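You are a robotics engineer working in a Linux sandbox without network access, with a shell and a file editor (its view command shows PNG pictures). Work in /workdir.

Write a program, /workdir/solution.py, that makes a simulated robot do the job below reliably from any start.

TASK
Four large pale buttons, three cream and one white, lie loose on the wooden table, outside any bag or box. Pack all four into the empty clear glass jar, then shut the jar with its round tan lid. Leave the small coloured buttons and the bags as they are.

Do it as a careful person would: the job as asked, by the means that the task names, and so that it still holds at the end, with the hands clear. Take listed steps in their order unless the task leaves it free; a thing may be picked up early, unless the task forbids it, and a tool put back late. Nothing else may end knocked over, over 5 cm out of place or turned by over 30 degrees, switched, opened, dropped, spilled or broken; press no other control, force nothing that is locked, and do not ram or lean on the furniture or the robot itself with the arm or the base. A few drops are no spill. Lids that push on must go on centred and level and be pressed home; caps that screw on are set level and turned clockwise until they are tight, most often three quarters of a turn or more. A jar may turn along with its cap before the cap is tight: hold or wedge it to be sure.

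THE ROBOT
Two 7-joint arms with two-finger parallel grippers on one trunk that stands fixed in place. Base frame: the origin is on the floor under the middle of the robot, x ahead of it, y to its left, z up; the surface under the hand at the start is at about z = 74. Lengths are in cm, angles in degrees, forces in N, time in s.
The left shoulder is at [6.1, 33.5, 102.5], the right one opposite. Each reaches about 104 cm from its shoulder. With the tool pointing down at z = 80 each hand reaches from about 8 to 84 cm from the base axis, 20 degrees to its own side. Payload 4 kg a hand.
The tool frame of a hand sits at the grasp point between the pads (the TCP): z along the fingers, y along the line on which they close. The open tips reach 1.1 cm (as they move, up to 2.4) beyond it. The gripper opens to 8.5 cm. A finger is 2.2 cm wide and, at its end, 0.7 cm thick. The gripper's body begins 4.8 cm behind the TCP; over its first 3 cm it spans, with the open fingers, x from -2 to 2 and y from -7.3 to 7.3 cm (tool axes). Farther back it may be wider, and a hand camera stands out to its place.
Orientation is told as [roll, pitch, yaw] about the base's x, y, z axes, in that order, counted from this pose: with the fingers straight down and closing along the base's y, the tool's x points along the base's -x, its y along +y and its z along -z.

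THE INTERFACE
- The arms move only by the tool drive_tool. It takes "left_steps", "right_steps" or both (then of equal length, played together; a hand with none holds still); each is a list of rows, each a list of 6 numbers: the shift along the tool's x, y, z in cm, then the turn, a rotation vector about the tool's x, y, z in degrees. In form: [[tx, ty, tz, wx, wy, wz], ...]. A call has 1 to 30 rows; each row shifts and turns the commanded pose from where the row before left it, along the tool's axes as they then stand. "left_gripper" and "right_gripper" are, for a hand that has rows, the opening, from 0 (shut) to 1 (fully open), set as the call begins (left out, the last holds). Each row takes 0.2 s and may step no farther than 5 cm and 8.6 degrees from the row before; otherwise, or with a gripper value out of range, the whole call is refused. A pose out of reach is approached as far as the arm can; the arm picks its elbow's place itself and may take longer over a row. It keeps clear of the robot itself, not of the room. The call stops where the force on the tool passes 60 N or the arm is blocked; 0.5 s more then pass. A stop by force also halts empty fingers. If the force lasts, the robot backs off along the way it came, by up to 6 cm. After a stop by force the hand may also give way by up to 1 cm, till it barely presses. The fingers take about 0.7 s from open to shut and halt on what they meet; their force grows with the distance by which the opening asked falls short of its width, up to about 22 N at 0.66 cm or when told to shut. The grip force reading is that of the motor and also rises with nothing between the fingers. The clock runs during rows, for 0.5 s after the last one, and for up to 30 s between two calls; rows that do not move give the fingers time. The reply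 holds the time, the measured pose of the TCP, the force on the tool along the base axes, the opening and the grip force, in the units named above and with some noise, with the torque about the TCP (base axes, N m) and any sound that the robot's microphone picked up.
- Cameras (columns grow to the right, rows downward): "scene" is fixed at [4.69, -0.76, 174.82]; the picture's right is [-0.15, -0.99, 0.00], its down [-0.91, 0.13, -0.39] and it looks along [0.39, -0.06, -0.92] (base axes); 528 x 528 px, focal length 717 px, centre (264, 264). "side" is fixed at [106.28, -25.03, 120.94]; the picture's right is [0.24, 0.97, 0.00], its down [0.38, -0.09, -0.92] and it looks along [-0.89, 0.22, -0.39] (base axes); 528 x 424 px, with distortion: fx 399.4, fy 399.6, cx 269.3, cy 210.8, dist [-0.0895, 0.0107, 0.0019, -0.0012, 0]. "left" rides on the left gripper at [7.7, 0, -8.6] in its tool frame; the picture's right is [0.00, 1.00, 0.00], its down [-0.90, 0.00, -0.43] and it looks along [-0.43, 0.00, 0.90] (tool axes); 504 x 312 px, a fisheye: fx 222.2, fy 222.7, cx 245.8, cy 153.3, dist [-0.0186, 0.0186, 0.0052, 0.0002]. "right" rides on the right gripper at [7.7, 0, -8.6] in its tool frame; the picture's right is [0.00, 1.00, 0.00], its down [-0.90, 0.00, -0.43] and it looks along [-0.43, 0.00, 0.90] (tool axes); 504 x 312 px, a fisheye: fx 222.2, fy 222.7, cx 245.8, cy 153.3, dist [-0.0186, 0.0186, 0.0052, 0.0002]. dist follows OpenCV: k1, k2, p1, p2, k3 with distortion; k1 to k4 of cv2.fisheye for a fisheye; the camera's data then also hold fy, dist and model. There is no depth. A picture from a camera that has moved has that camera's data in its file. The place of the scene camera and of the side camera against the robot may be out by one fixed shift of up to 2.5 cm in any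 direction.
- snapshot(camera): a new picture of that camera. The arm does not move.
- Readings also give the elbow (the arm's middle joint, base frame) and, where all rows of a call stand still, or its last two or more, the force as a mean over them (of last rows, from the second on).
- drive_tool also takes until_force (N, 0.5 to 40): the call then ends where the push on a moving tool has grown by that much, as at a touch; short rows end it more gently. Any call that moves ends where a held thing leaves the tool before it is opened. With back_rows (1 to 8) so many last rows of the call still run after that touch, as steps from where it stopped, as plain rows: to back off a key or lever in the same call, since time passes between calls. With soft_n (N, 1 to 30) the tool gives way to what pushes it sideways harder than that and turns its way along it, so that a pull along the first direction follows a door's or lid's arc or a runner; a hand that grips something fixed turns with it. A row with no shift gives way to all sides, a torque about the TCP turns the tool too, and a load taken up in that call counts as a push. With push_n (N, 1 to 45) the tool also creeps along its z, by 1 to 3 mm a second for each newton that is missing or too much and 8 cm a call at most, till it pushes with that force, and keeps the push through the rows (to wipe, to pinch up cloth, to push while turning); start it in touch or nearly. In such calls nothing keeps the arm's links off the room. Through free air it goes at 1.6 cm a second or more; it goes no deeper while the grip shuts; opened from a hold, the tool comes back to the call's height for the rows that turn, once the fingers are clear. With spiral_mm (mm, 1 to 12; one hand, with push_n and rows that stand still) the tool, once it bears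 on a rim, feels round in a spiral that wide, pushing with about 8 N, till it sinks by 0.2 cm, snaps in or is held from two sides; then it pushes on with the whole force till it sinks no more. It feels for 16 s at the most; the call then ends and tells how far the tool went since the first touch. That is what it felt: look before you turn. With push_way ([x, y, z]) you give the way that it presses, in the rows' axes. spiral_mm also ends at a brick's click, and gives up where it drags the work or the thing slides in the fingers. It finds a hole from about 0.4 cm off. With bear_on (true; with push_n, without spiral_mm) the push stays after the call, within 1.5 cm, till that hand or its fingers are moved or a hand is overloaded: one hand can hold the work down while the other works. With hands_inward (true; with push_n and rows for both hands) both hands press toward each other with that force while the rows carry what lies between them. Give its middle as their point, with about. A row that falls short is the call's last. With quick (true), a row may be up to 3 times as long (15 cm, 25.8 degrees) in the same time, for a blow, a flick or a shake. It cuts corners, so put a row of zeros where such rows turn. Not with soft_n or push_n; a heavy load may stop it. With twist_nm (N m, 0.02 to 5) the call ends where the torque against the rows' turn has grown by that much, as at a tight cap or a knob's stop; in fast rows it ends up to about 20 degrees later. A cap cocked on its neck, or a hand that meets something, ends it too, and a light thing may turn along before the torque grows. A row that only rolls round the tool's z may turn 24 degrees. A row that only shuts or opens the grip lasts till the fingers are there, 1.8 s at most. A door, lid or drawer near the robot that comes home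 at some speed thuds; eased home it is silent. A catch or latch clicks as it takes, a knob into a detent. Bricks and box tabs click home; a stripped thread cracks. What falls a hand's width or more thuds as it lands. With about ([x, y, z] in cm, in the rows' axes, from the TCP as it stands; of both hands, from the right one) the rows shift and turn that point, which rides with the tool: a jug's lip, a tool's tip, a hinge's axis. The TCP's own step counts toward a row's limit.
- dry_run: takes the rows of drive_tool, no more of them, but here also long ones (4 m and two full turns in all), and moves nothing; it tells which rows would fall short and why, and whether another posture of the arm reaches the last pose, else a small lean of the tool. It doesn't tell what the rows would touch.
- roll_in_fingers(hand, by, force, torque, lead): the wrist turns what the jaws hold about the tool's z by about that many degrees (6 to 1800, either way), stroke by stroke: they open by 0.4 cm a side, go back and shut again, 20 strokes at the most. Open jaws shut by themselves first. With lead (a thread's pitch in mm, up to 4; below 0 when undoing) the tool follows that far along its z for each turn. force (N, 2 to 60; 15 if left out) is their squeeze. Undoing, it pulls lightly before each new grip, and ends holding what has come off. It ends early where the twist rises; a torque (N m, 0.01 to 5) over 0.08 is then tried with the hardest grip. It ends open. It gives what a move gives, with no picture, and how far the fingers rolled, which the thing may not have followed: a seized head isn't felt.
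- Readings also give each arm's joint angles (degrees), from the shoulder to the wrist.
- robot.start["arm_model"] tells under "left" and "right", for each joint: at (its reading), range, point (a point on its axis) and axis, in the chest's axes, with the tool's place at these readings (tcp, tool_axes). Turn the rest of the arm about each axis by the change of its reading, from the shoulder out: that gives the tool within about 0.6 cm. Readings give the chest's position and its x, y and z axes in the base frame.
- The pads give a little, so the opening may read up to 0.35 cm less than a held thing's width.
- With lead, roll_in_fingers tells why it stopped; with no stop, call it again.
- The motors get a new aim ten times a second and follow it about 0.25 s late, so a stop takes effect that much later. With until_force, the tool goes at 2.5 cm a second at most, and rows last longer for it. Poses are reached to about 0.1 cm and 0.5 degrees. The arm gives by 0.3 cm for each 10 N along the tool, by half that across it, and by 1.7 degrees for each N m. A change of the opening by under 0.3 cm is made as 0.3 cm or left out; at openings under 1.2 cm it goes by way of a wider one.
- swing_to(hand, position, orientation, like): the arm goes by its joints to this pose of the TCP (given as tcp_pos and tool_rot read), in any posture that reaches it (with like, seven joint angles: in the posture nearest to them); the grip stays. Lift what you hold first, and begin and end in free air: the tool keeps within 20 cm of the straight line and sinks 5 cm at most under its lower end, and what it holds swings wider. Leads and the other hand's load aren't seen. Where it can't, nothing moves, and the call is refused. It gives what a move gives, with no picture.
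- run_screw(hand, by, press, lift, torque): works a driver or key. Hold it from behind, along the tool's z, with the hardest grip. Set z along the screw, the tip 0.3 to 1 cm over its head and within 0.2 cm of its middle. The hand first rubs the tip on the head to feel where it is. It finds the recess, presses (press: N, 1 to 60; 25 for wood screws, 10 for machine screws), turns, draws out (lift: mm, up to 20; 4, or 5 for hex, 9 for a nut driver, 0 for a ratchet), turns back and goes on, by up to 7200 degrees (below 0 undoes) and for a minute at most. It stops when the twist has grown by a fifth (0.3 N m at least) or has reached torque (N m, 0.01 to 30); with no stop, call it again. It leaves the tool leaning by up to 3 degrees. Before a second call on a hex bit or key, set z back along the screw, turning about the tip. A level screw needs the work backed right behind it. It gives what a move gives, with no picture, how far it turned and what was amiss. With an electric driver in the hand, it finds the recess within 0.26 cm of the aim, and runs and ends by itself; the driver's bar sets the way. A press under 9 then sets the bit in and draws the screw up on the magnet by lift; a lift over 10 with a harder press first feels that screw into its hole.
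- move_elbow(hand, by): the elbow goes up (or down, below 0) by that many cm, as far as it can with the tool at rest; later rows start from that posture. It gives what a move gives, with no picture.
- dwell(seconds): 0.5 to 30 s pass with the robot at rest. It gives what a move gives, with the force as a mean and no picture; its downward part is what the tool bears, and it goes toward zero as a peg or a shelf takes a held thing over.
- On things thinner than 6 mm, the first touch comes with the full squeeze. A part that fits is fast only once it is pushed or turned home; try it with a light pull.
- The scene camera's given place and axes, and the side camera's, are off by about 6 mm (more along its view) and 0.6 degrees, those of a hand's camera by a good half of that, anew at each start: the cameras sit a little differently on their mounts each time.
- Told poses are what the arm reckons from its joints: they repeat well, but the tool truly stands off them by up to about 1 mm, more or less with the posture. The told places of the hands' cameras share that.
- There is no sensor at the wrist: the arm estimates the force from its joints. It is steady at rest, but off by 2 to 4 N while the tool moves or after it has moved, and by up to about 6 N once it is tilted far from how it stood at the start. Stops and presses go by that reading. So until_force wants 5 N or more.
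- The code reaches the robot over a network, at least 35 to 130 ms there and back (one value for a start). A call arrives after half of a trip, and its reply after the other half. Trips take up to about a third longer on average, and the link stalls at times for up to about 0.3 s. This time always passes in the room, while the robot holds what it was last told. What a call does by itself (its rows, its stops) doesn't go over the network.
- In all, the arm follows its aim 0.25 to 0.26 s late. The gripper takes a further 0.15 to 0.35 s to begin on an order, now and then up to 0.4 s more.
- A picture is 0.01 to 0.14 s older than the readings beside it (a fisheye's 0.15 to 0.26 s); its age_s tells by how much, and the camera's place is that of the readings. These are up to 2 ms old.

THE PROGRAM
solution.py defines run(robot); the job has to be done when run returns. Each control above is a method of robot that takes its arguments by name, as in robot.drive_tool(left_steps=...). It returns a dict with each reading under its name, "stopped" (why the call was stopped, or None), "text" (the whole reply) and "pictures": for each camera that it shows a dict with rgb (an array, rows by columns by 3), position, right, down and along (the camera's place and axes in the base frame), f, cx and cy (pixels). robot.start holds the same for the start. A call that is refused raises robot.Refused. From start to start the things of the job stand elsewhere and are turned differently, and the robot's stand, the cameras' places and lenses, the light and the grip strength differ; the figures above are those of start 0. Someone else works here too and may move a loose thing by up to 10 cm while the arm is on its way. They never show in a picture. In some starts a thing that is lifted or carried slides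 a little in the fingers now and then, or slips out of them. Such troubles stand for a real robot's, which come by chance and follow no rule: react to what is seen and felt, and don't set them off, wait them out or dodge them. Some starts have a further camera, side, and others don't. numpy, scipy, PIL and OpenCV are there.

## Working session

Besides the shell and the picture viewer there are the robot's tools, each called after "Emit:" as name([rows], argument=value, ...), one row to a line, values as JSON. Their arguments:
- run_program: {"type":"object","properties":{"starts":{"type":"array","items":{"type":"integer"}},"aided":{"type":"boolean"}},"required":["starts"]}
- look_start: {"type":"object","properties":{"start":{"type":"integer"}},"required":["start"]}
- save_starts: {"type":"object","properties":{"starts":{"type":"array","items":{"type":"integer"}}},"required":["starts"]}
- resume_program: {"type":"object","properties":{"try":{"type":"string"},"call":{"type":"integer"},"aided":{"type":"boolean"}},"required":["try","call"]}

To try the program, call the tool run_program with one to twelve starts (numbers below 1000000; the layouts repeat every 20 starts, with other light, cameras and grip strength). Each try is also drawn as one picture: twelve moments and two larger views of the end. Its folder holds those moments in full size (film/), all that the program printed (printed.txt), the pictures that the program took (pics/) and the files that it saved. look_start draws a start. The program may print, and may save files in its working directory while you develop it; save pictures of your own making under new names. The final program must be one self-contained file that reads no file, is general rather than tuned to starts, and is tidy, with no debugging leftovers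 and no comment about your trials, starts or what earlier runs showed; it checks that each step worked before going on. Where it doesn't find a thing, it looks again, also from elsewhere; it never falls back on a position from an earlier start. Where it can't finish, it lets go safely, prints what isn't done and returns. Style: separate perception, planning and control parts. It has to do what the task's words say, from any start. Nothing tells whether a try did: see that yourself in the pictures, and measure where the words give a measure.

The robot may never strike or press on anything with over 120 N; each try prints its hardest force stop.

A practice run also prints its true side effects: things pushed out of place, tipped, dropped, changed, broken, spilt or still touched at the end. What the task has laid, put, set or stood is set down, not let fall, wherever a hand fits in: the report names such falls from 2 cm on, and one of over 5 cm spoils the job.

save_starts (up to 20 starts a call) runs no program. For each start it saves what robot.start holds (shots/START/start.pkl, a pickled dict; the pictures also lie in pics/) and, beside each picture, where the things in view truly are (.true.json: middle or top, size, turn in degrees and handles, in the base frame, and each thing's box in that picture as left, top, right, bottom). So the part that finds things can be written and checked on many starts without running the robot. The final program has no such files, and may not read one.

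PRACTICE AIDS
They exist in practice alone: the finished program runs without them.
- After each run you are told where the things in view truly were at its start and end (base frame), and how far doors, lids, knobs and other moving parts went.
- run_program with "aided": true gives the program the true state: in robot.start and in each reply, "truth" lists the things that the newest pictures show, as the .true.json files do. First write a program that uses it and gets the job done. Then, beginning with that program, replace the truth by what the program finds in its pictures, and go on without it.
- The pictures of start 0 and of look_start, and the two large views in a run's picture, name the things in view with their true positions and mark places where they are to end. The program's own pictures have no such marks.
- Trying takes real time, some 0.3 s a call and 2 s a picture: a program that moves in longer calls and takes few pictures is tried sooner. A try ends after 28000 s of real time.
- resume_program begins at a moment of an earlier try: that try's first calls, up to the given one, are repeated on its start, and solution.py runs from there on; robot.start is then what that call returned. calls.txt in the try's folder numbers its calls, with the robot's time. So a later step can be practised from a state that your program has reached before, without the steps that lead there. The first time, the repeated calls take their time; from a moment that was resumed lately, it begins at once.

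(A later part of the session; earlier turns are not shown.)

```bash
cd /workdir; python3 -c "
import pickle,numpy as np,json
for i in range(20):
    s=pickle.load(open(f'shots/{i}/start.pkl','rb'))
    print(i,list(s['pictures']),s['left_tcp_pos'],s['right_tcp_pos'],s['pictures']['scene']['position'],s['pictures']['scene']['f'],s['pictures']['scene']['rgb'].shape)
    t=json.load(open(f'shots/{i}/pics/000_scene.true.json'))
    for o in (t if isinstance(t,list) else t['things']): print('    ',o)
"
```

```text
0 ['scene', 'right', 'left', 'side'] [43.61, 14.84, 112.89] [45.03, -30.5, 110.05] [  4.69  -0.76 174.82] 717.3 (528, 528, 3)
     {'name': 'large button', 'centre': [58.7, -20.2, 74.2], 'size': [2.1, 2.0, 0.4], 'yaw': 89.0, 'tilt': 0, 'foot_top_z': [74.0, 74.4], 'box': [336, 189, 349, 200]}
     {'name': 'glass storage jar', 'centre': [24.8, 4.7, 80.6], 'size': [8.0, 8.0, 13.1], 'yaw': 65.0, 'tilt': 0, 'foot_top_z': [74.0, 87.1], 'box': [172, 376, 241, 457]}
     {'name': 'large button', 'centre': [27.1, -3.9, 74.2], 'size': [2.1, 2.0, 0.4], 'yaw': -175.0, 'tilt': 0, 'foot_top_z': [74.0, 74.4], 'box': [263, 396, 278, 411]}
     {'name': 'large button', 'centre': [48.0, 8.8, 74.2], 'size': [2.1, 2.0, 0.4], 'yaw': -97.0, 'tilt': 0, 'foot_top_z': [74.0, 74.4], 'box': [161, 273, 175, 286]}
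     {'name': 'large button', 'centre': [39.1, -3.9, 74.2], 'size': [2.1, 2.0, 0.4], 'yaw': -152.0, 'tilt': 0, 'foot_top_z': [74.0, 74.4], 'box': [252, 317, 266, 330]}
     {'name': 'lid', 'centre': [40.0, -23.0, 75.0], 'size': [8.0, 8.0, 2.0], 'yaw': 90.0, 'tilt': 0, 'foot_top_z': [74.0, 76.0], 'box': [358, 271, 413, 324]}
     {'name': 'bag of safety pins', 'centre': [60.6, 10.6, 74.7], 'size': [14.4, 9.4, 1.4], 'yaw': 90.0, 'tilt': 0, 'foot_top_z': [74.0, 75.4], 'box': [106, 178, 196, 240]}
     {'name': 'bag of white labels', 'centre': [62.9, 11.3, 75.1], 'size': [14.7, 7.0, 2.3], 'yaw': 90.0, 'tilt': 1, 'foot_top_z': [73.9, 76.4], 'box': [100, 172, 183, 218]}
1 ['scene', 'right', 'left', 'side'] [44.54, 11.38, 106.19] [39.82, -23.01, 116.12] [ 17.89 -15.01 171.3 ] 725.3 (528, 528, 3)
     {'name': 'large button', 'centre': [57.7, -10.5, 74.2], 'size': [2.1, 2.0, 0.4], 'yaw': -87.0, 'tilt': 0, 'foot_top_z': [74.0, 74.4], 'box': [353, 139, 368, 154]}
     {'name': 'glass storage jar', 'centre': [42.6, -0.9, 80.6], 'size': [8.0, 8.0, 13.1], 'yaw': -60.0, 'tilt': 0, 'foot_top_z': [74.0, 87.1], 'box': [217, 146, 282, 235]}
     {'name': 'large button', 'centre': [23.0, -1.7, 74.2], 'size': [2.1, 2.0, 0.4], 'yaw': -138.0, 'tilt': 0, 'foot_top_z': [74.0, 74.4], 'box': [182, 327, 197, 343]}
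     {'name': 'large button', 'centre': [33.8, -12.7, 74.2], 'size': [2.1, 2.0, 0.4], 'yaw': 148.0, 'tilt': 0, 'foot_top_z': [74.0, 74.4], 'box': [291, 294, 307, 309]}
     {'name': 'large button', 'centre': [35.7, 14.3, 74.2], 'size': [2.1, 2.0, 0.4], 'yaw': -19.0, 'tilt': 0, 'foot_top_z': [74.0, 74.4], 'box': [125, 195, 140, 209]}
     {'name': 'bag of safety pins', 'centre': [60.6, 10.6, 74.7], 'size': [14.4, 9.4, 1.4], 'yaw': 90.0, 'tilt': 0, 'foot_top_z': [74.0, 75.4], 'box': [194, 43, 294, 98]}
     {'name': 'bag of white labels', 'centre': [62.9, 11.3, 75.1], 'size': [14.7, 7.0, 2.3], 'yaw': 90.0, 'tilt': 1, 'foot_top_z': [73.9, 76.4], 'box': [210, 27, 296, 68]}
     {'name': 'bag of olive buttons', 'centre': [68.2, 17.2, 74.7], 'size': [10.1, 12.1, 1.4], 'yaw': 90.0, 'tilt': 0, 'foot_top_z': [74.0, 75.4], 'box': [199, 0, 253, 35]}
     {'name': 'bag of black cord ends', 'centre': [66.5, 2.1, 74.7], 'size': [7.4, 9.0, 1.4], 'yaw': 90.0, 'tilt': 0, 'foot_top_z': [74.0, 75.4], 'box': [288, 38, 333, 85]}
     {'name': 'bag of brass rings', 'centre': [69.3, 8.7, 74.8], 'size': [7.9, 8.3, 1.7], 'yaw': 90.0, 'tilt': 0, 'foot_top_z': [74.0, 75.7], 'box': [258, 0, 301, 46]}
     {'name': 'bag of slate buttons', 'centre': [69.2, 13.8, 75.0], 'size': [7.3, 11.9, 2.1], 'yaw': 90.0, 'tilt': 0, 'foot_top_z': [73.9, 76.2], 'box': [216, 0, 269, 40]}
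     {'name': 'lid', 'centre': [40.0, -23.0, 75.0], 'size': [8.0, 8.0, 2.0], 'yaw': 90.0, 'tilt': 0, 'foot_top_z': [74.0, 76.0], 'box': [358, 264, 419, 324]}
     {'name': 'bag of trouser hooks', 'centre': [70.4, 5.6, 75.0], 'size': [6.9, 11.0, 2.1], 'yaw': 90.0, 'tilt': 0, 'foot_top_z': [74.0, 76.1], 'box': [288, 0, 324, 52]}
     {'name': 'bag of black buttons', 'centre': [69.5, -2.7, 74.4], 'size': [8.1, 9.3, 0.9], 'yaw': 90.0, 'tilt': 0, 'foot_top_z': [74.0, 74.9], 'box': [322, 32, 378, 82]}
     {'name': 'bag of steel rings', 'centre': [74.3, 10.5, 74.9], 'size': [7.1, 6.4, 1.8], 'yaw': 90.0, 'tilt': 0, 'foot_top_z': [74.0, 75.9], 'box': [266, 0, 298, 9]}
     {'name': 'zip bag', 'centre': [72.0, -3.3, 74.7], 'corners': [[68.7, 0.5, 74.9], [70.0, -7.7, 74.3], [75.3, -6.8, 74.7], [73.9, 1.5, 74.9]], 'top_z': 75.0, 'box': [328, 19, 389, 66]}
2 ['scene', 'right', 'left', 'side'] [41.64, 19.39, 114.98] [41.96, -18.9, 108.62] [  0.26 -12.92 173.03] 684.2 (528, 528, 3)
     {'name': 'large button', 'centre': [54.8, -10.1, 74.2], 'size': [2.1, 2.0, 0.4], 'yaw': 104.0, 'tilt': 0, 'foot_top_z': [74.0, 74.4], 'box': [345, 231, 358, 242]}
     {'name': 'glass storage jar', 'centre': [48.7, 1.6, 80.6], 'size': [8.0, 8.0, 13.1], 'yaw': -143.0, 'tilt': 0, 'foot_top_z': [74.0, 87.1], 'box': [246, 185, 301, 269]}
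     {'name': 'large button', 'centre': [24.7, 2.3, 74.2], 'size': [2.1, 2.0, 0.4], 'yaw': 98.0, 'tilt': 0, 'foot_top_z': [74.0, 74.4], 'box': [210, 373, 224, 387]}
     {'name': 'large button', 'centre': [21.6, 8.7, 74.2], 'size': [2.1, 2.0, 0.4], 'yaw': -118.0, 'tilt': 0, 'foot_top_z': [74.0, 74.4], 'box': [163, 379, 177, 393]}
     {'name': 'large button', 'centre': [25.4, 25.9, 74.2], 'size': [2.1, 2.0, 0.4], 'yaw': -105.0, 'tilt': 0, 'foot_top_z': [74.0, 74.4], 'box': [70, 322, 84, 335]}
     {'name': 'lid', 'centre': [40.0, -23.0, 75.0], 'size': [8.0, 8.0, 2.0], 'yaw': 90.0, 'tilt': 0, 'foot_top_z': [74.0, 76.0], 'box': [380, 313, 434, 364]}
3 ['scene', 'right', 'left', 'side'] [34.03, 16.04, 118.91] [44.07, -13.06, 108.73] [ 66.31  -3.08 178.12] 593.7 (528, 528, 3)
     {'name': 'large button', 'centre': [59.7, -22.2, 74.2], 'size': [2.1, 2.0, 0.4], 'yaw': 85.0, 'tilt': 0, 'foot_top_z': [74.0, 74.4], 'box': [136, 470, 149, 483]}
     {'name': 'glass storage jar', 'centre': [34.8, 3.7, 80.6], 'size': [8.0, 8.0, 13.1], 'yaw': 86.0, 'tilt': 0, 'foot_top_z': [74.0, 87.1], 'box': [254, 267, 303, 333]}
     {'name': 'large button', 'centre': [42.1, 8.7, 74.2], 'size': [2.1, 2.0, 0.4], 'yaw': 3.0, 'tilt': 0, 'foot_top_z': [74.0, 74.4], 'box': [304, 342, 316, 353]}
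     {'name': 'large button', 'centre': [47.1, 16.7, 74.2], 'size': [2.1, 2.0, 0.4], 'yaw': 163.0, 'tilt': 0, 'foot_top_z': [74.0, 74.4], 'box': [354, 363, 366, 375]}
     {'name': 'large button', 'centre': [28.9, 37.3, 74.2], 'size': [2.1, 2.0, 0.4], 'yaw': 109.0, 'tilt': 0, 'foot_top_z': [74.0, 74.4], 'box': [443, 254, 454, 265]}
     {'name': 'lid', 'centre': [40.0, -13.0, 75.0], 'size': [8.0, 8.0, 2.0], 'yaw': 90.0, 'tilt': 0, 'foot_top_z': [74.0, 76.0], 'box': [164, 328, 210, 374]}
4 ['scene', 'right', 'left', 'side'] [33.91, 16.42, 118.9] [43.04, -16.15, 112.83] [ 52.08   2.71 174.05] 725.3 (528, 528, 3)
     {'name': 'large button', 'centre': [57.1, -10.4, 74.2], 'size': [2.1, 2.0, 0.4], 'yaw': 147.0, 'tilt': 0, 'foot_top_z': [74.0, 74.4], 'box': [143, 451, 159, 467]}
     {'name': 'glass storage jar', 'centre': [41.5, 12.9, 80.6], 'size': [8.0, 8.0, 13.1], 'yaw': -136.0, 'tilt': 0, 'foot_top_z': [74.0, 87.1], 'box': [310, 324, 384, 397]}
     {'name': 'large button', 'centre': [27.1, 2.8, 74.2], 'size': [2.1, 2.0, 0.4], 'yaw': -27.0, 'tilt': 0, 'foot_top_z': [74.0, 74.4], 'box': [274, 249, 289, 263]}
     {'name': 'large button', 'centre': [50.1, 4.0, 74.2], 'size': [2.1, 2.0, 0.4], 'yaw': -2.0, 'tilt': 0, 'foot_top_z': [74.0, 74.4], 'box': [258, 414, 274, 430]}
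     {'name': 'large button', 'centre': [34.5, 28.6, 74.2], 'size': [2.1, 2.0, 0.4], 'yaw': 96.0, 'tilt': 0, 'foot_top_z': [74.0, 74.4], 'box': [451, 326, 466, 342]}
     {'name': 'lid', 'centre': [40.0, -23.0, 75.0], 'size': [8.0, 8.0, 2.0], 'yaw': 90.0, 'tilt': 0, 'foot_top_z': [74.0, 76.0], 'box': [52, 290, 112, 347]}
5 ['scene', 'right', 'left', 'side'] [36.79, 8.03, 113.83] [36.91, -27.45, 118.99] [ 55.46   6.73 178.21] 577.9 (528, 528, 3)
     {'name': 'large button', 'centre': [57.9, -18.3, 74.2], 'size': [2.1, 2.0, 0.4], 'yaw': 61.0, 'tilt': 0, 'foot_top_z': [74.0, 74.4], 'box': [102, 411, 115, 423]}
     {'name': 'glass storage jar', 'centre': [53.0, -7.9, 80.6], 'size': [8.0, 8.0, 13.1], 'yaw': -92.0, 'tilt': 0, 'foot_top_z': [74.0, 87.1], 'box': [133, 364, 194, 417]}
     {'name': 'large button', 'centre': [40.1, -31.7, 74.2], 'size': [2.1, 2.0, 0.4], 'yaw': -10.0, 'tilt': 0, 'foot_top_z': [74.0, 74.4], 'box': [43, 304, 55, 316]}
     {'name': 'large button', 'centre': [40.0, 31.8, 74.2], 'size': [2.1, 2.0, 0.4], 'yaw': 37.0, 'tilt': 0, 'foot_top_z': [74.0, 74.4], 'box': [393, 330, 405, 342]}
     {'name': 'large button', 'centre': [52.5, -0.9, 74.2], 'size': [2.1, 2.0, 0.4], 'yaw': -3.0, 'tilt': 0, 'foot_top_z': [74.0, 74.4], 'box': [206, 387, 218, 399]}
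     {'name': 'lid', 'centre': [40.0, -23.0, 75.0], 'size': [8.0, 8.0, 2.0], 'yaw': 90.0, 'tilt': 0, 'foot_top_z': [74.0, 76.0], 'box': [72, 289, 118, 335]}
6 ['scene', 'right', 'left', 'side'] [42.53, 17.42, 114.35] [36.23, -10.1, 115.95] [ 10.66  75.08 150.2 ] 600.8 (528, 528, 3)
     {'name': 'large button', 'centre': [70.3, -21.0, 74.2], 'size': [2.1, 2.0, 0.4], 'yaw': 63.0, 'tilt': 0, 'foot_top_z': [74.0, 74.4], 'box': [116, 202, 126, 208]}
     {'name': 'glass storage jar', 'centre': [32.6, 9.3, 80.6], 'size': [8.0, 8.0, 13.1], 'yaw': -28.0, 'tilt': 0, 'foot_top_z': [74.0, 87.1], 'box': [214, 265, 266, 356]}
     {'name': 'large button', 'centre': [54.4, -21.7, 74.2], 'size': [2.1, 2.0, 0.4], 'yaw': 0.0, 'tilt': 0, 'foot_top_z': [74.0, 74.4], 'box': [185, 212, 194, 218]}
     {'name': 'large button', 'centre': [32.9, 35.9, 74.2], 'size': [2.1, 2.0, 0.4], 'yaw': -43.0, 'tilt': 0, 'foot_top_z': [74.0, 74.4], 'box': [174, 468, 189, 482]}
     {'name': 'large button', 'centre': [51.7, 25.2, 74.2], 'size': [2.1, 2.0, 0.4], 'yaw': -81.0, 'tilt': 0, 'foot_top_z': [74.0, 74.4], 'box': [90, 380, 103, 391]}
     {'name': 'lid', 'centre': [45.0, -18.0, 75.0], 'size': [8.0, 8.0, 2.0], 'yaw': 90.0, 'tilt': 0, 'foot_top_z': [74.0, 76.0], 'box': [205, 214, 244, 244]}
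7 ['scene', 'right', 'left', 'side'] [38.4, 25.27, 117.9] [35.32, -12.97, 118.01] [130.91 -18.55 178.26] 715.9 (528, 528, 3)
     {'name': 'large button', 'centre': [63.7, -28.1, 74.2], 'size': [2.1, 2.0, 0.4], 'yaw': 106.0, 'tilt': 0, 'foot_top_z': [74.0, 74.4], 'box': [107, 457, 120, 468]}
     {'name': 'glass storage jar', 'centre': [29.9, 3.8, 80.6], 'size': [8.0, 8.0, 13.1], 'yaw': -77.0, 'tilt': 0, 'foot_top_z': [74.0, 87.1], 'box': [235, 230, 277, 304]}
     {'name': 'large button', 'centre': [36.3, 12.8, 74.2], 'size': [2.1, 2.0, 0.4], 'yaw': -79.0, 'tilt': 0, 'foot_top_z': [74.0, 74.4], 'box': [302, 301, 312, 309]}
     {'name': 'large button', 'centre': [32.0, 24.4, 74.2], 'size': [2.1, 2.0, 0.4], 'yaw': 116.0, 'tilt': 0, 'foot_top_z': [74.0, 74.4], 'box': [350, 278, 360, 285]}
     {'name': 'large button', 'centre': [55.7, 40.5, 74.2], 'size': [2.1, 2.0, 0.4], 'yaw': 12.0, 'tilt': 0, 'foot_top_z': [74.0, 74.4], 'box': [470, 348, 482, 357]}
     {'name': 'lid', 'centre': [45.0, -18.0, 75.0], 'size': [8.0, 8.0, 2.0], 'yaw': 90.0, 'tilt': 0, 'foot_top_z': [74.0, 76.0], 'box': [138, 343, 182, 381]}
8 ['scene', 'right', 'left', 'side'] [43.6, 14.54, 109.86] [41.92, -18.94, 110.33] [ 61.52  26.03 182.88] 611.5 (528, 528, 3)
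     {'name': 'large button', 'centre': [76.4, -30.0, 74.2], 'size': [2.1, 2.0, 0.4], 'yaw': -54.0, 'tilt': 0, 'foot_top_z': [74.0, 74.4], 'box': [159, 123, 170, 134]}
     {'name': 'glass storage jar', 'centre': [64.3, -1.6, 80.6], 'size': [8.0, 8.0, 13.1], 'yaw': -8.0, 'tilt': 0, 'foot_top_z': [74.0, 87.1], 'box': [208, 221, 258, 285]}
     {'name': 'large button', 'centre': [49.7, -34.9, 74.2], 'size': [2.1, 2.0, 0.4], 'yaw': 121.0, 'tilt': 0, 'foot_top_z': [74.0, 74.4], 'box': [293, 92, 304, 101]}
     {'name': 'large button', 'centre': [40.9, 17.8, 74.2], 'size': [2.1, 2.0, 0.4], 'yaw': -84.0, 'tilt': 0, 'foot_top_z': [74.0, 74.4], 'box': [370, 354, 382, 366]}
     {'name': 'large button', 'centre': [60.3, 33.0, 74.2], 'size': [2.1, 2.0, 0.4], 'yaw': -113.0, 'tilt': 0, 'foot_top_z': [74.0, 74.4], 'box': [267, 452, 279, 465]}
     {'name': 'lid', 'centre': [60.0, -28.0, 75.0], 'size': [8.0, 8.0, 2.0], 'yaw': 90.0, 'tilt': 0, 'foot_top_z': [74.0, 76.0], 'box': [228, 109, 270, 149]}
9 ['scene', 'right', 'left', 'side'] [37.92, 25.94, 115.37] [45.26, -8.2, 110.88] [ 50.29  35.88 170.89] 609.7 (528, 528, 3)
     {'name': 'large button', 'centre': [58.9, -4.2, 74.2], 'size': [2.1, 2.0, 0.4], 'yaw': 92.0, 'tilt': 0, 'foot_top_z': [74.0, 74.4], 'box': [110, 305, 123, 318]}
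     {'name': 'glass storage jar', 'centre': [47.4, 3.9, 80.6], 'size': [8.0, 8.0, 13.1], 'yaw': -71.0, 'tilt': 0, 'foot_top_z': [74.0, 87.1], 'box': [163, 270, 223, 344]}
     {'name': 'large button', 'centre': [51.3, -11.7, 74.2], 'size': [2.1, 2.0, 0.4], 'yaw': 43.0, 'tilt': 0, 'foot_top_z': [74.0, 74.4], 'box': [134, 250, 146, 261]}
     {'name': 'large button', 'centre': [40.8, 34.2, 74.2], 'size': [2.1, 2.0, 0.4], 'yaw': -71.0, 'tilt': 0, 'foot_top_z': [74.0, 74.4], 'box': [320, 463, 334, 478]}
     {'name': 'large button', 'centre': [30.2, 36.8, 74.2], 'size': [2.1, 2.0, 0.4], 'yaw': 20.0, 'tilt': 0, 'foot_top_z': [74.0, 74.4], 'box': [388, 444, 402, 459]}
     {'name': 'lid', 'centre': [40.0, -13.0, 75.0], 'size': [8.0, 8.0, 2.0], 'yaw': 90.0, 'tilt': 0, 'foot_top_z': [74.0, 76.0], 'box': [171, 197, 217, 241]}
10 ['scene', 'right', 'left', 'side'] [54.34, -1.58, 106.24] [38.31, -38.58, 115.6] [ 21.28  -9.55 178.19] 538.3 (528, 528, 3)
     {'name': 'large button', 'centre': [65.5, -19.8, 74.2], 'size': [2.1, 2.0, 0.4], 'yaw': -114.0, 'tilt': 0, 'foot_top_z': [74.0, 74.4], 'box': [384, 129, 395, 139]}
     {'name': 'glass storage jar', 'centre': [27.2, -22.1, 80.6], 'size': [8.0, 8.0, 13.1], 'yaw': 57.0, 'tilt': 0, 'foot_top_z': [74.0, 87.1], 'box': [312, 295, 366, 344]}
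     {'name': 'large button', 'centre': [42.9, -15.6, 74.2], 'size': [2.1, 2.0, 0.4], 'yaw': -127.0, 'tilt': 0, 'foot_top_z': [74.0, 74.4], 'box': [324, 226, 335, 237]}
     {'name': 'large button', 'centre': [27.7, 1.9, 74.2], 'size': [2.1, 2.0, 0.4], 'yaw': 48.0, 'tilt': 0, 'foot_top_z': [74.0, 74.4], 'box': [211, 266, 222, 277]}
     {'name': 'large button', 'centre': [37.4, 13.6, 74.2], 'size': [2.1, 2.0, 0.4], 'yaw': 133.0, 'tilt': 0, 'foot_top_z': [74.0, 74.4], 'box': [174, 198, 185, 209]}
     {'name': 'bag of safety pins', 'centre': [60.6, 10.5, 74.7], 'size': [14.4, 9.4, 1.4], 'yaw': 90.0, 'tilt': 0, 'foot_top_z': [74.0, 75.4], 'box': [206, 86, 268, 124]}
     {'name': 'bag of black cord ends', 'centre': [66.5, 2.1, 74.7], 'size': [7.4, 9.0, 1.4], 'yaw': 90.0, 'tilt': 0, 'foot_top_z': [74.0, 75.4], 'box': [280, 90, 304, 110]}
     {'name': 'bag of white labels', 'centre': [62.9, 11.2, 75.1], 'size': [14.7, 7.0, 2.3], 'yaw': 90.0, 'tilt': 1, 'foot_top_z': [73.9, 76.4], 'box': [201, 73, 272, 100]}
     {'name': 'bag of black buttons', 'centre': [69.5, -2.8, 74.4], 'size': [8.1, 9.3, 0.9], 'yaw': 90.0, 'tilt': 0, 'foot_top_z': [74.0, 74.9]}
     {'name': 'zip bag', 'centre': [72.0, -3.3, 74.7], 'corners': [[68.7, 0.5, 74.9], [70.0, -7.7, 74.3], [75.3, -6.8, 74.7], [73.9, 1.5, 74.9]], 'top_z': 75.0}
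     {'name': 'bag of trouser hooks', 'centre': [70.4, 5.6, 75.0], 'size': [6.9, 11.0, 2.1], 'yaw': 90.0, 'tilt': 0, 'foot_top_z': [74.0, 76.1]}
     {'name': 'bag of brass rings', 'centre': [69.3, 8.7, 74.8], 'size': [7.9, 8.3, 1.7], 'yaw': 90.0, 'tilt': 0, 'foot_top_z': [74.0, 75.7]}
     {'name': 'zip bag', 'centre': [71.5, -10.5, 74.3], 'corners': [[67.0, -7.9, 74.0], [67.3, -13.5, 74.0], [75.7, -13.0, 74.8], [75.3, -7.6, 75.0]], 'top_z': 75.3, 'box': [338, 69, 373, 114]}
     {'name': 'bag of size labels', 'centre': [75.4, -0.4, 74.5], 'size': [9.3, 6.3, 1.0], 'yaw': 90.0, 'tilt': 0, 'foot_top_z': [74.0, 75.0]}
     {'name': 'bag of slate buttons', 'centre': [69.2, 13.7, 75.0], 'size': [7.3, 11.9, 2.1], 'yaw': 90.0, 'tilt': 0, 'foot_top_z': [73.9, 76.2], 'box': [221, 33, 250, 80]}
     {'name': 'bag of olive buttons', 'centre': [68.2, 17.1, 74.7], 'size': [10.1, 12.1, 1.4], 'yaw': 90.0, 'tilt': 0, 'foot_top_z': [74.0, 75.4], 'box': [201, 32, 241, 82]}
11 ['scene', 'right', 'left', 'side'] [42.55, 17.4, 113.29] [39.48, -23.61, 113.98] [ 60.61   2.24 174.39] 686.8 (528, 528, 3)
     {'name': 'large button', 'centre': [59.9, -21.0, 74.2], 'size': [2.1, 2.0, 0.4], 'yaw': 137.0, 'tilt': 0, 'foot_top_z': [74.0, 74.4], 'box': [103, 451, 118, 467]}
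     {'name': 'glass storage jar', 'centre': [35.3, 8.1, 80.6], 'size': [8.0, 8.0, 13.1], 'yaw': -130.0, 'tilt': 0, 'foot_top_z': [74.0, 87.1], 'box': [330, 301, 402, 381]}
     {'name': 'large button', 'centre': [33.5, -8.4, 74.2], 'size': [2.1, 2.0, 0.4], 'yaw': -172.0, 'tilt': 0, 'foot_top_z': [74.0, 74.4], 'box': [247, 304, 261, 318]}
     {'name': 'large button', 'centre': [47.4, -5.9, 74.2], 'size': [2.1, 2.0, 0.4], 'yaw': 72.0, 'tilt': 0, 'foot_top_z': [74.0, 74.4], 'box': [234, 397, 249, 412]}
     {'name': 'large button', 'centre': [27.0, 15.5, 74.2], 'size': [2.1, 2.0, 0.4], 'yaw': -43.0, 'tilt': 0, 'foot_top_z': [74.0, 74.4], 'box': [412, 309, 426, 323]}
     {'name': 'lid', 'centre': [45.0, -23.0, 75.0], 'size': [8.0, 8.0, 2.0], 'yaw': 90.0, 'tilt': 0, 'foot_top_z': [74.0, 76.0], 'box': [106, 325, 162, 381]}
12 ['scene', 'right', 'left', 'side'] [44.72, 11.02, 111.4] [43.07, -33.22, 111.21] [ 14.1    7.52 176.56] 613.6 (528, 528, 3)
     {'name': 'large button', 'centre': [64.7, -12.0, 74.2], 'size': [2.1, 2.0, 0.4], 'yaw': -85.0, 'tilt': 0, 'foot_top_z': [74.0, 74.4], 'box': [259, 189, 271, 199]}
     {'name': 'glass storage jar', 'centre': [41.7, -11.6, 80.6], 'size': [8.0, 8.0, 13.1], 'yaw': -67.0, 'tilt': 0, 'foot_top_z': [74.0, 87.1], 'box': [289, 257, 344, 327]}
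     {'name': 'large button', 'centre': [44.4, -32.8, 74.2], 'size': [2.1, 2.0, 0.4], 'yaw': 132.0, 'tilt': 0, 'foot_top_z': [74.0, 74.4], 'box': [409, 244, 421, 255]}
     {'name': 'large button', 'centre': [48.7, -1.7, 74.2], 'size': [2.1, 2.0, 0.4], 'yaw': -120.0, 'tilt': 0, 'foot_top_z': [74.0, 74.4], 'box': [238, 284, 250, 295]}
     {'name': 'large button', 'centre': [36.9, 34.5, 74.2], 'size': [2.1, 2.0, 0.4], 'yaw': -151.0, 'tilt': 0, 'foot_top_z': [74.0, 74.4], 'box': [54, 426, 68, 440]}
     {'name': 'lid', 'centre': [45.0, -23.0, 75.0], 'size': [8.0, 8.0, 2.0], 'yaw': 90.0, 'tilt': 0, 'foot_top_z': [74.0, 76.0], 'box': [342, 241, 388, 286]}
     {'name': 'bag of safety pins', 'centre': [65.6, 10.6, 74.7], 'size': [14.4, 9.4, 1.4], 'yaw': 90.0, 'tilt': 0, 'foot_top_z': [74.0, 75.4]}
     {'name': 'bag of white labels', 'centre': [67.9, 11.3, 75.1], 'size': [14.7, 7.0, 2.3], 'yaw': 90.0, 'tilt': 1, 'foot_top_z': [73.9, 76.4], 'box': [156, 194, 171, 206]}
13 ['scene', 'right', 'left', 'side'] [45.05, 9.31, 106.25] [40.17, -22.31, 112.79] [  0.52 -12.28 174.11] 706.5 (528, 528, 3)
     {'name': 'large button', 'centre': [53.8, -19.4, 74.2], 'size': [2.1, 2.0, 0.4], 'yaw': 153.0, 'tilt': 0, 'foot_top_z': [74.0, 74.4], 'box': [391, 147, 405, 160]}
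     {'name': 'glass storage jar', 'centre': [28.8, -20.8, 80.6], 'size': [8.0, 8.0, 13.1], 'yaw': -144.0, 'tilt': 0, 'foot_top_z': [74.0, 87.1], 'box': [348, 253, 423, 336]}
     {'name': 'large button', 'centre': [27.5, 13.4, 74.2], 'size': [2.1, 2.0, 0.4], 'yaw': 8.0, 'tilt': 0, 'foot_top_z': [74.0, 74.4], 'box': [137, 255, 151, 269]}
     {'name': 'large button', 'centre': [42.2, 2.9, 74.2], 'size': [2.1, 2.0, 0.4], 'yaw': 147.0, 'tilt': 0, 'foot_top_z': [74.0, 74.4], 'box': [232, 182, 246, 195]}
     {'name': 'large button', 'centre': [40.3, 30.6, 74.2], 'size': [2.1, 2.0, 0.4], 'yaw': -67.0, 'tilt': 0, 'foot_top_z': [74.0, 74.4], 'box': [54, 153, 68, 166]}
     {'name': 'bag of safety pins', 'centre': [60.6, 15.6, 74.7], 'size': [14.4, 9.4, 1.4], 'yaw': 90.0, 'tilt': 0, 'foot_top_z': [74.0, 75.4], 'box': [152, 50, 239, 88]}
     {'name': 'bag of white labels', 'centre': [62.9, 16.3, 75.1], 'size': [14.7, 7.0, 2.3], 'yaw': 90.0, 'tilt': 1, 'foot_top_z': [73.9, 76.4], 'box': [144, 40, 237, 64]}
     {'name': 'lid', 'centre': [40.0, -18.0, 75.0], 'size': [8.0, 8.0, 2.0], 'yaw': 90.0, 'tilt': 0, 'foot_top_z': [74.0, 76.0], 'box': [345, 204, 401, 257]}
     {'name': 'bag of black cord ends', 'centre': [66.5, 7.1, 74.7], 'size': [7.4, 9.0, 1.4], 'yaw': 90.0, 'tilt': 0, 'foot_top_z': [74.0, 75.4], 'box': [232, 29, 275, 73]}
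     {'name': 'bag of brass rings', 'centre': [69.3, 13.7, 74.8], 'size': [7.9, 8.3, 1.7], 'yaw': 90.0, 'tilt': 0, 'foot_top_z': [74.0, 75.7], 'box': [199, 13, 235, 42]}
     {'name': 'bag of trouser hooks', 'centre': [70.4, 10.6, 75.0], 'size': [6.9, 11.0, 2.1], 'yaw': 90.0, 'tilt': 0, 'foot_top_z': [74.0, 76.1], 'box': [234, 2, 259, 45]}
     {'name': 'bag of olive buttons', 'centre': [68.2, 22.2, 74.7], 'size': [10.1, 12.1, 1.4], 'yaw': 90.0, 'tilt': 0, 'foot_top_z': [74.0, 75.4], 'box': [154, 9, 191, 48]}
     {'name': 'bag of black buttons', 'centre': [69.5, 2.3, 74.4], 'size': [8.1, 9.3, 0.9], 'yaw': 90.0, 'tilt': 0, 'foot_top_z': [74.0, 74.9], 'box': [264, 20, 308, 65]}
     {'name': 'bag of slate buttons', 'centre': [69.2, 18.8, 75.0], 'size': [7.3, 11.9, 2.1], 'yaw': 90.0, 'tilt': 0, 'foot_top_z': [73.9, 76.2], 'box': [165, 4, 204, 44]}
     {'name': 'zip bag', 'centre': [72.0, 1.7, 74.7], 'corners': [[68.6, 5.5, 74.9], [70.0, -2.7, 74.3], [75.3, -1.8, 74.7], [73.9, 6.5, 74.9]], 'top_z': 75.0, 'box': [265, 10, 317, 43]}
     {'name': 'bag of steel rings', 'centre': [74.3, 15.5, 74.9], 'size': [7.1, 6.4, 1.8], 'yaw': 90.0, 'tilt': 0, 'foot_top_z': [74.0, 75.9]}
14 ['scene', 'right', 'left', 'side'] [39.28, 23.9, 113.95] [32.18, -55.82, 111.59] [ 52.47  48.34 166.9 ] 544.3 (528, 528, 3)
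     {'name': 'large button', 'centre': [75.3, -26.5, 74.2], 'size': [2.1, 2.0, 0.4], 'yaw': -120.0, 'tilt': 0, 'foot_top_z': [74.0, 74.4], 'box': [94, 195, 104, 203]}
     {'name': 'glass storage jar', 'centre': [61.9, 4.7, 80.6], 'size': [8.0, 8.0, 13.1], 'yaw': 67.0, 'tilt': 0, 'foot_top_z': [74.0, 87.1], 'box': [143, 267, 199, 339]}
     {'name': 'large button', 'centre': [51.8, 9.3, 74.2], 'size': [2.1, 2.0, 0.4], 'yaw': -174.0, 'tilt': 0, 'foot_top_z': [74.0, 74.4], 'box': [229, 327, 240, 338]}
     {'name': 'large button', 'centre': [40.2, 16.3, 74.2], 'size': [2.1, 2.0, 0.4], 'yaw': 94.0, 'tilt': 0, 'foot_top_z': [74.0, 74.4], 'box': [298, 351, 310, 363]}
     {'name': 'large button', 'centre': [40.0, 31.0, 74.2], 'size': [2.1, 2.0, 0.4], 'yaw': -126.0, 'tilt': 0, 'foot_top_z': [74.0, 74.4], 'box': [318, 432, 331, 445]}
15 ['scene', 'right', 'left', 'side'] [42.96, 33.37, 113.57] [36.56, -8.55, 117.73] [ 39.72  23.32 175.85] 640.6 (528, 528, 3)
     {'name': 'large button', 'centre': [52.9, -16.1, 74.2], 'size': [2.1, 2.0, 0.4], 'yaw': -43.0, 'tilt': 0, 'foot_top_z': [74.0, 74.4], 'box': [95, 183, 107, 195]}
     {'name': 'glass storage jar', 'centre': [41.5, 18.8, 80.6], 'size': [8.0, 8.0, 13.1], 'yaw': -165.0, 'tilt': 0, 'foot_top_z': [74.0, 87.1], 'box': [193, 338, 252, 397]}
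     {'name': 'large button', 'centre': [48.8, -15.6, 74.2], 'size': [2.1, 2.0, 0.4], 'yaw': 40.0, 'tilt': 0, 'foot_top_z': [74.0, 74.4], 'box': [119, 178, 132, 191]}
     {'name': 'large button', 'centre': [50.3, 28.9, 74.2], 'size': [2.1, 2.0, 0.4], 'yaw': -154.0, 'tilt': 0, 'foot_top_z': [74.0, 74.4], 'box': [184, 445, 197, 460]}
     {'name': 'large button', 'centre': [31.0, 16.7, 74.2], 'size': [2.1, 2.0, 0.4], 'yaw': 12.0, 'tilt': 0, 'foot_top_z': [74.0, 74.4], 'box': [280, 332, 293, 345]}
     {'name': 'lid', 'centre': [40.0, -13.0, 75.0], 'size': [8.0, 8.0, 2.0], 'yaw': 90.0, 'tilt': 0, 'foot_top_z': [74.0, 76.0], 'box': [155, 158, 205, 206]}
     {'name': 'bag of safety pins', 'centre': [60.6, 20.5, 74.7], 'size': [14.4, 9.4, 1.4], 'yaw': 90.0, 'tilt': 0, 'foot_top_z': [74.0, 75.4], 'box': [72, 372, 148, 461]}
16 ['scene', 'right', 'left', 'side'] [44.39, 12.0, 109.93] [41.04, -20.74, 115.02] [ 22.47  -1.67 185.9 ] 628.1 (528, 528, 3)
     {'name': 'large button', 'centre': [66.4, -30.2, 74.2], 'size': [2.1, 2.0, 0.4], 'yaw': -147.0, 'tilt': 0, 'foot_top_z': [74.0, 74.4], 'box': [398, 130, 409, 141]}
     {'name': 'glass storage jar', 'centre': [38.0, 1.1, 80.6], 'size': [8.0, 8.0, 13.1], 'yaw': 125.0, 'tilt': 0, 'foot_top_z': [74.0, 87.1], 'box': [217, 260, 268, 318]}
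     {'name': 'large button', 'centre': [52.7, -19.8, 74.2], 'size': [2.1, 2.0, 0.4], 'yaw': 77.0, 'tilt': 0, 'foot_top_z': [74.0, 74.4], 'box': [349, 204, 360, 215]}
     {'name': 'large button', 'centre': [41.7, 15.7, 74.2], 'size': [2.1, 2.0, 0.4], 'yaw': -117.0, 'tilt': 0, 'foot_top_z': [74.0, 74.4], 'box': [157, 274, 168, 286]}
     {'name': 'large button', 'centre': [48.3, 33.1, 74.2], 'size': [2.1, 2.0, 0.4], 'yaw': -154.0, 'tilt': 0, 'foot_top_z': [74.0, 74.4], 'box': [59, 244, 71, 256]}
     {'name': 'bag of safety pins', 'centre': [60.6, 10.6, 74.7], 'size': [14.4, 9.4, 1.4], 'yaw': 90.0, 'tilt': 0, 'foot_top_z': [74.0, 75.4], 'box': [160, 152, 225, 204]}
     {'name': 'bag of white labels', 'centre': [62.9, 11.3, 75.1], 'size': [14.7, 7.0, 2.3], 'yaw': 90.0, 'tilt': 1, 'foot_top_z': [73.9, 76.4], 'box': [154, 144, 221, 178]}
     {'name': 'lid', 'centre': [40.0, -23.0, 75.0], 'size': [8.0, 8.0, 2.0], 'yaw': 90.0, 'tilt': 0, 'foot_top_z': [74.0, 76.0], 'box': [357, 253, 402, 298]}
     {'name': 'bag of olive buttons', 'centre': [68.2, 17.2, 74.7], 'size': [10.1, 12.1, 1.4], 'yaw': 90.0, 'tilt': 0, 'foot_top_z': [74.0, 75.4], 'box': [139, 112, 174, 165]}
     {'name': 'bag of black cord ends', 'centre': [66.5, 2.1, 74.7], 'size': [7.4, 9.0, 1.4], 'yaw': 90.0, 'tilt': 0, 'foot_top_z': [74.0, 75.4], 'box': [216, 124, 250, 166]}
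     {'name': 'bag of brass rings', 'centre': [69.3, 8.7, 74.8], 'size': [7.9, 8.3, 1.7], 'yaw': 90.0, 'tilt': 0, 'foot_top_z': [74.0, 75.7], 'box': [174, 110, 217, 150]}
     {'name': 'bag of slate buttons', 'centre': [69.2, 13.8, 75.0], 'size': [7.3, 11.9, 2.1], 'yaw': 90.0, 'tilt': 0, 'foot_top_z': [73.9, 76.2], 'box': [150, 106, 187, 162]}
     {'name': 'bag of trouser hooks', 'centre': [70.4, 5.6, 75.0], 'size': [6.9, 11.0, 2.1], 'yaw': 90.0, 'tilt': 0, 'foot_top_z': [74.0, 76.1], 'box': [196, 102, 228, 145]}
17 ['scene', 'right', 'left', 'side'] [44.99, 9.52, 109.79] [38.95, -24.44, 117.79] [ 57.15   9.69 184.16] 620.0 (528, 528, 3)
     {'name': 'large button', 'centre': [75.0, -34.9, 74.2], 'size': [2.1, 2.0, 0.4], 'yaw': 140.0, 'tilt': 0, 'foot_top_z': [74.0, 74.4], 'box': [103, 188, 115, 199]}
     {'name': 'glass storage jar', 'centre': [57.6, 8.7, 80.6], 'size': [8.0, 8.0, 13.1], 'yaw': 60.0, 'tilt': 0, 'foot_top_z': [74.0, 87.1], 'box': [232, 373, 284, 426]}
     {'name': 'large button', 'centre': [32.3, -34.5, 74.2], 'size': [2.1, 2.0, 0.4], 'yaw': 134.0, 'tilt': 0, 'foot_top_z': [74.0, 74.4], 'box': [323, 134, 334, 144]}
     {'name': 'large button', 'centre': [48.5, 0.1, 74.2], 'size': [2.1, 2.0, 0.4], 'yaw': -69.0, 'tilt': 0, 'foot_top_z': [74.0, 74.4], 'box': [290, 331, 302, 343]}
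     {'name': 'large button', 'centre': [33.7, 24.4, 74.2], 'size': [2.1, 2.0, 0.4], 'yaw': -86.0, 'tilt': 0, 'foot_top_z': [74.0, 74.4], 'box': [411, 445, 423, 458]}
     {'name': 'bag of safety pins', 'centre': [70.6, 5.5, 74.7], 'size': [14.4, 9.4, 1.4], 'yaw': 90.0, 'tilt': 0, 'foot_top_z': [74.0, 75.4], 'box': [149, 358, 213, 442]}
     {'name': 'lid', 'centre': [50.0, -28.0, 75.0], 'size': [8.0, 8.0, 2.0], 'yaw': 90.0, 'tilt': 0, 'foot_top_z': [74.0, 76.0], 'box': [225, 170, 269, 213]}
18 ['scene', 'right', 'left', 'side'] [35.13, 13.21, 118.15] [40.46, -21.88, 116.03] [ 48.24  32.71 171.2 ] 626.8 (528, 528, 3)
     {'name': 'large button', 'centre': [61.6, -15.7, 74.2], 'size': [2.1, 2.0, 0.4], 'yaw': -100.0, 'tilt': 0, 'foot_top_z': [74.0, 74.4], 'box': [86, 239, 99, 251]}
     {'name': 'glass storage jar', 'centre': [39.8, -7.5, 80.6], 'size': [8.0, 8.0, 13.1], 'yaw': 158.0, 'tilt': 0, 'foot_top_z': [74.0, 87.1], 'box': [201, 194, 256, 275]}
     {'name': 'large button', 'centre': [54.5, -15.1, 74.2], 'size': [2.1, 2.0, 0.4], 'yaw': 146.0, 'tilt': 0, 'foot_top_z': [74.0, 74.4], 'box': [129, 231, 141, 243]}
     {'name': 'large button', 'centre': [45.4, 26.6, 74.2], 'size': [2.1, 2.0, 0.4], 'yaw': -93.0, 'tilt': 0, 'foot_top_z': [74.0, 74.4], 'box': [254, 463, 268, 478]}
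     {'name': 'large button', 'centre': [55.9, 7.3, 74.2], 'size': [2.1, 2.0, 0.4], 'yaw': -37.0, 'tilt': 0, 'foot_top_z': [74.0, 74.4], 'box': [152, 359, 166, 373]}
     {'name': 'lid', 'centre': [45.0, -23.0, 75.0], 'size': [8.0, 8.0, 2.0], 'yaw': 90.0, 'tilt': 0, 'foot_top_z': [74.0, 76.0], 'box': [154, 157, 201, 201]}
19 ['scene', 'right', 'left', 'side'] [43.56, 14.72, 111.19] [43.59, -14.59, 108.89] [ 70.13  14.16 176.43] 582.9 (528, 528, 3)
     {'name': 'large button', 'centre': [62.4, -25.0, 74.2], 'size': [2.1, 2.0, 0.4], 'yaw': 27.0, 'tilt': 0, 'foot_top_z': [74.0, 74.4], 'box': [91, 324, 103, 335]}
     {'name': 'glass storage jar', 'centre': [41.1, 0.9, 80.6], 'size': [8.0, 8.0, 13.1], 'yaw': 132.0, 'tilt': 0, 'foot_top_z': [74.0, 87.1], 'box': [258, 259, 308, 326]}
     {'name': 'large button', 'centre': [55.0, -15.3, 74.2], 'size': [2.1, 2.0, 0.4], 'yaw': 100.0, 'tilt': 0, 'foot_top_z': [74.0, 74.4], 'box': [159, 317, 171, 329]}
     {'name': 'large button', 'centre': [57.9, 27.7, 74.2], 'size': [2.1, 2.0, 0.4], 'yaw': 41.0, 'tilt': 0, 'foot_top_z': [74.0, 74.4], 'box': [361, 463, 374, 476]}
     {'name': 'large button', 'centre': [36.0, 29.4, 74.2], 'size': [2.1, 2.0, 0.4], 'yaw': 129.0, 'tilt': 0, 'foot_top_z': [74.0, 74.4], 'box': [428, 357, 440, 369]}
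     {'name': 'lid', 'centre': [45.0, -18.0, 75.0], 'size': [8.0, 8.0, 2.0], 'yaw': 90.0, 'tilt': 0, 'foot_top_z': [74.0, 76.0], 'box': [161, 248, 205, 291]}
     {'name': 'bag of safety pins', 'centre': [65.6, 15.6, 74.7], 'size': [14.4, 9.4, 1.4], 'yaw': 90.0, 'tilt': 0, 'foot_top_z': [74.0, 75.4], 'box': [234, 438, 319, 497]}
     {'name': 'bag of white labels', 'centre': [67.9, 16.3, 75.1], 'size': [14.7, 7.0, 2.3], 'yaw': 90.0, 'tilt': 1, 'foot_top_z': [73.9, 76.4], 'box': [231, 463, 326, 510]}
```

```bash
cd /workdir; mkdir -p v; python3 -c "
import pickle,numpy as np,cv2
for g in range(0,20,6):
    ims=[]
    for i in range(g,g+6):
        if i<20:
            s=pickle.load(open(f'shots/{i}/start.pkl','rb'));im=s['pictures']['scene']['rgb'][:,:,::-1].copy()
            cv2.putText(im,str(i),(5,25),0,1,(0,255,0),2)
        else: im=np.zeros((528,528,3),np.uint8)
        ims.append(im)
    cv2.imwrite(f'v/scenes{g}.png',np.vstack([np.hstack(ims[:3]),np.hstack(ims[3:])]))
"
```

```text
(no output)
```

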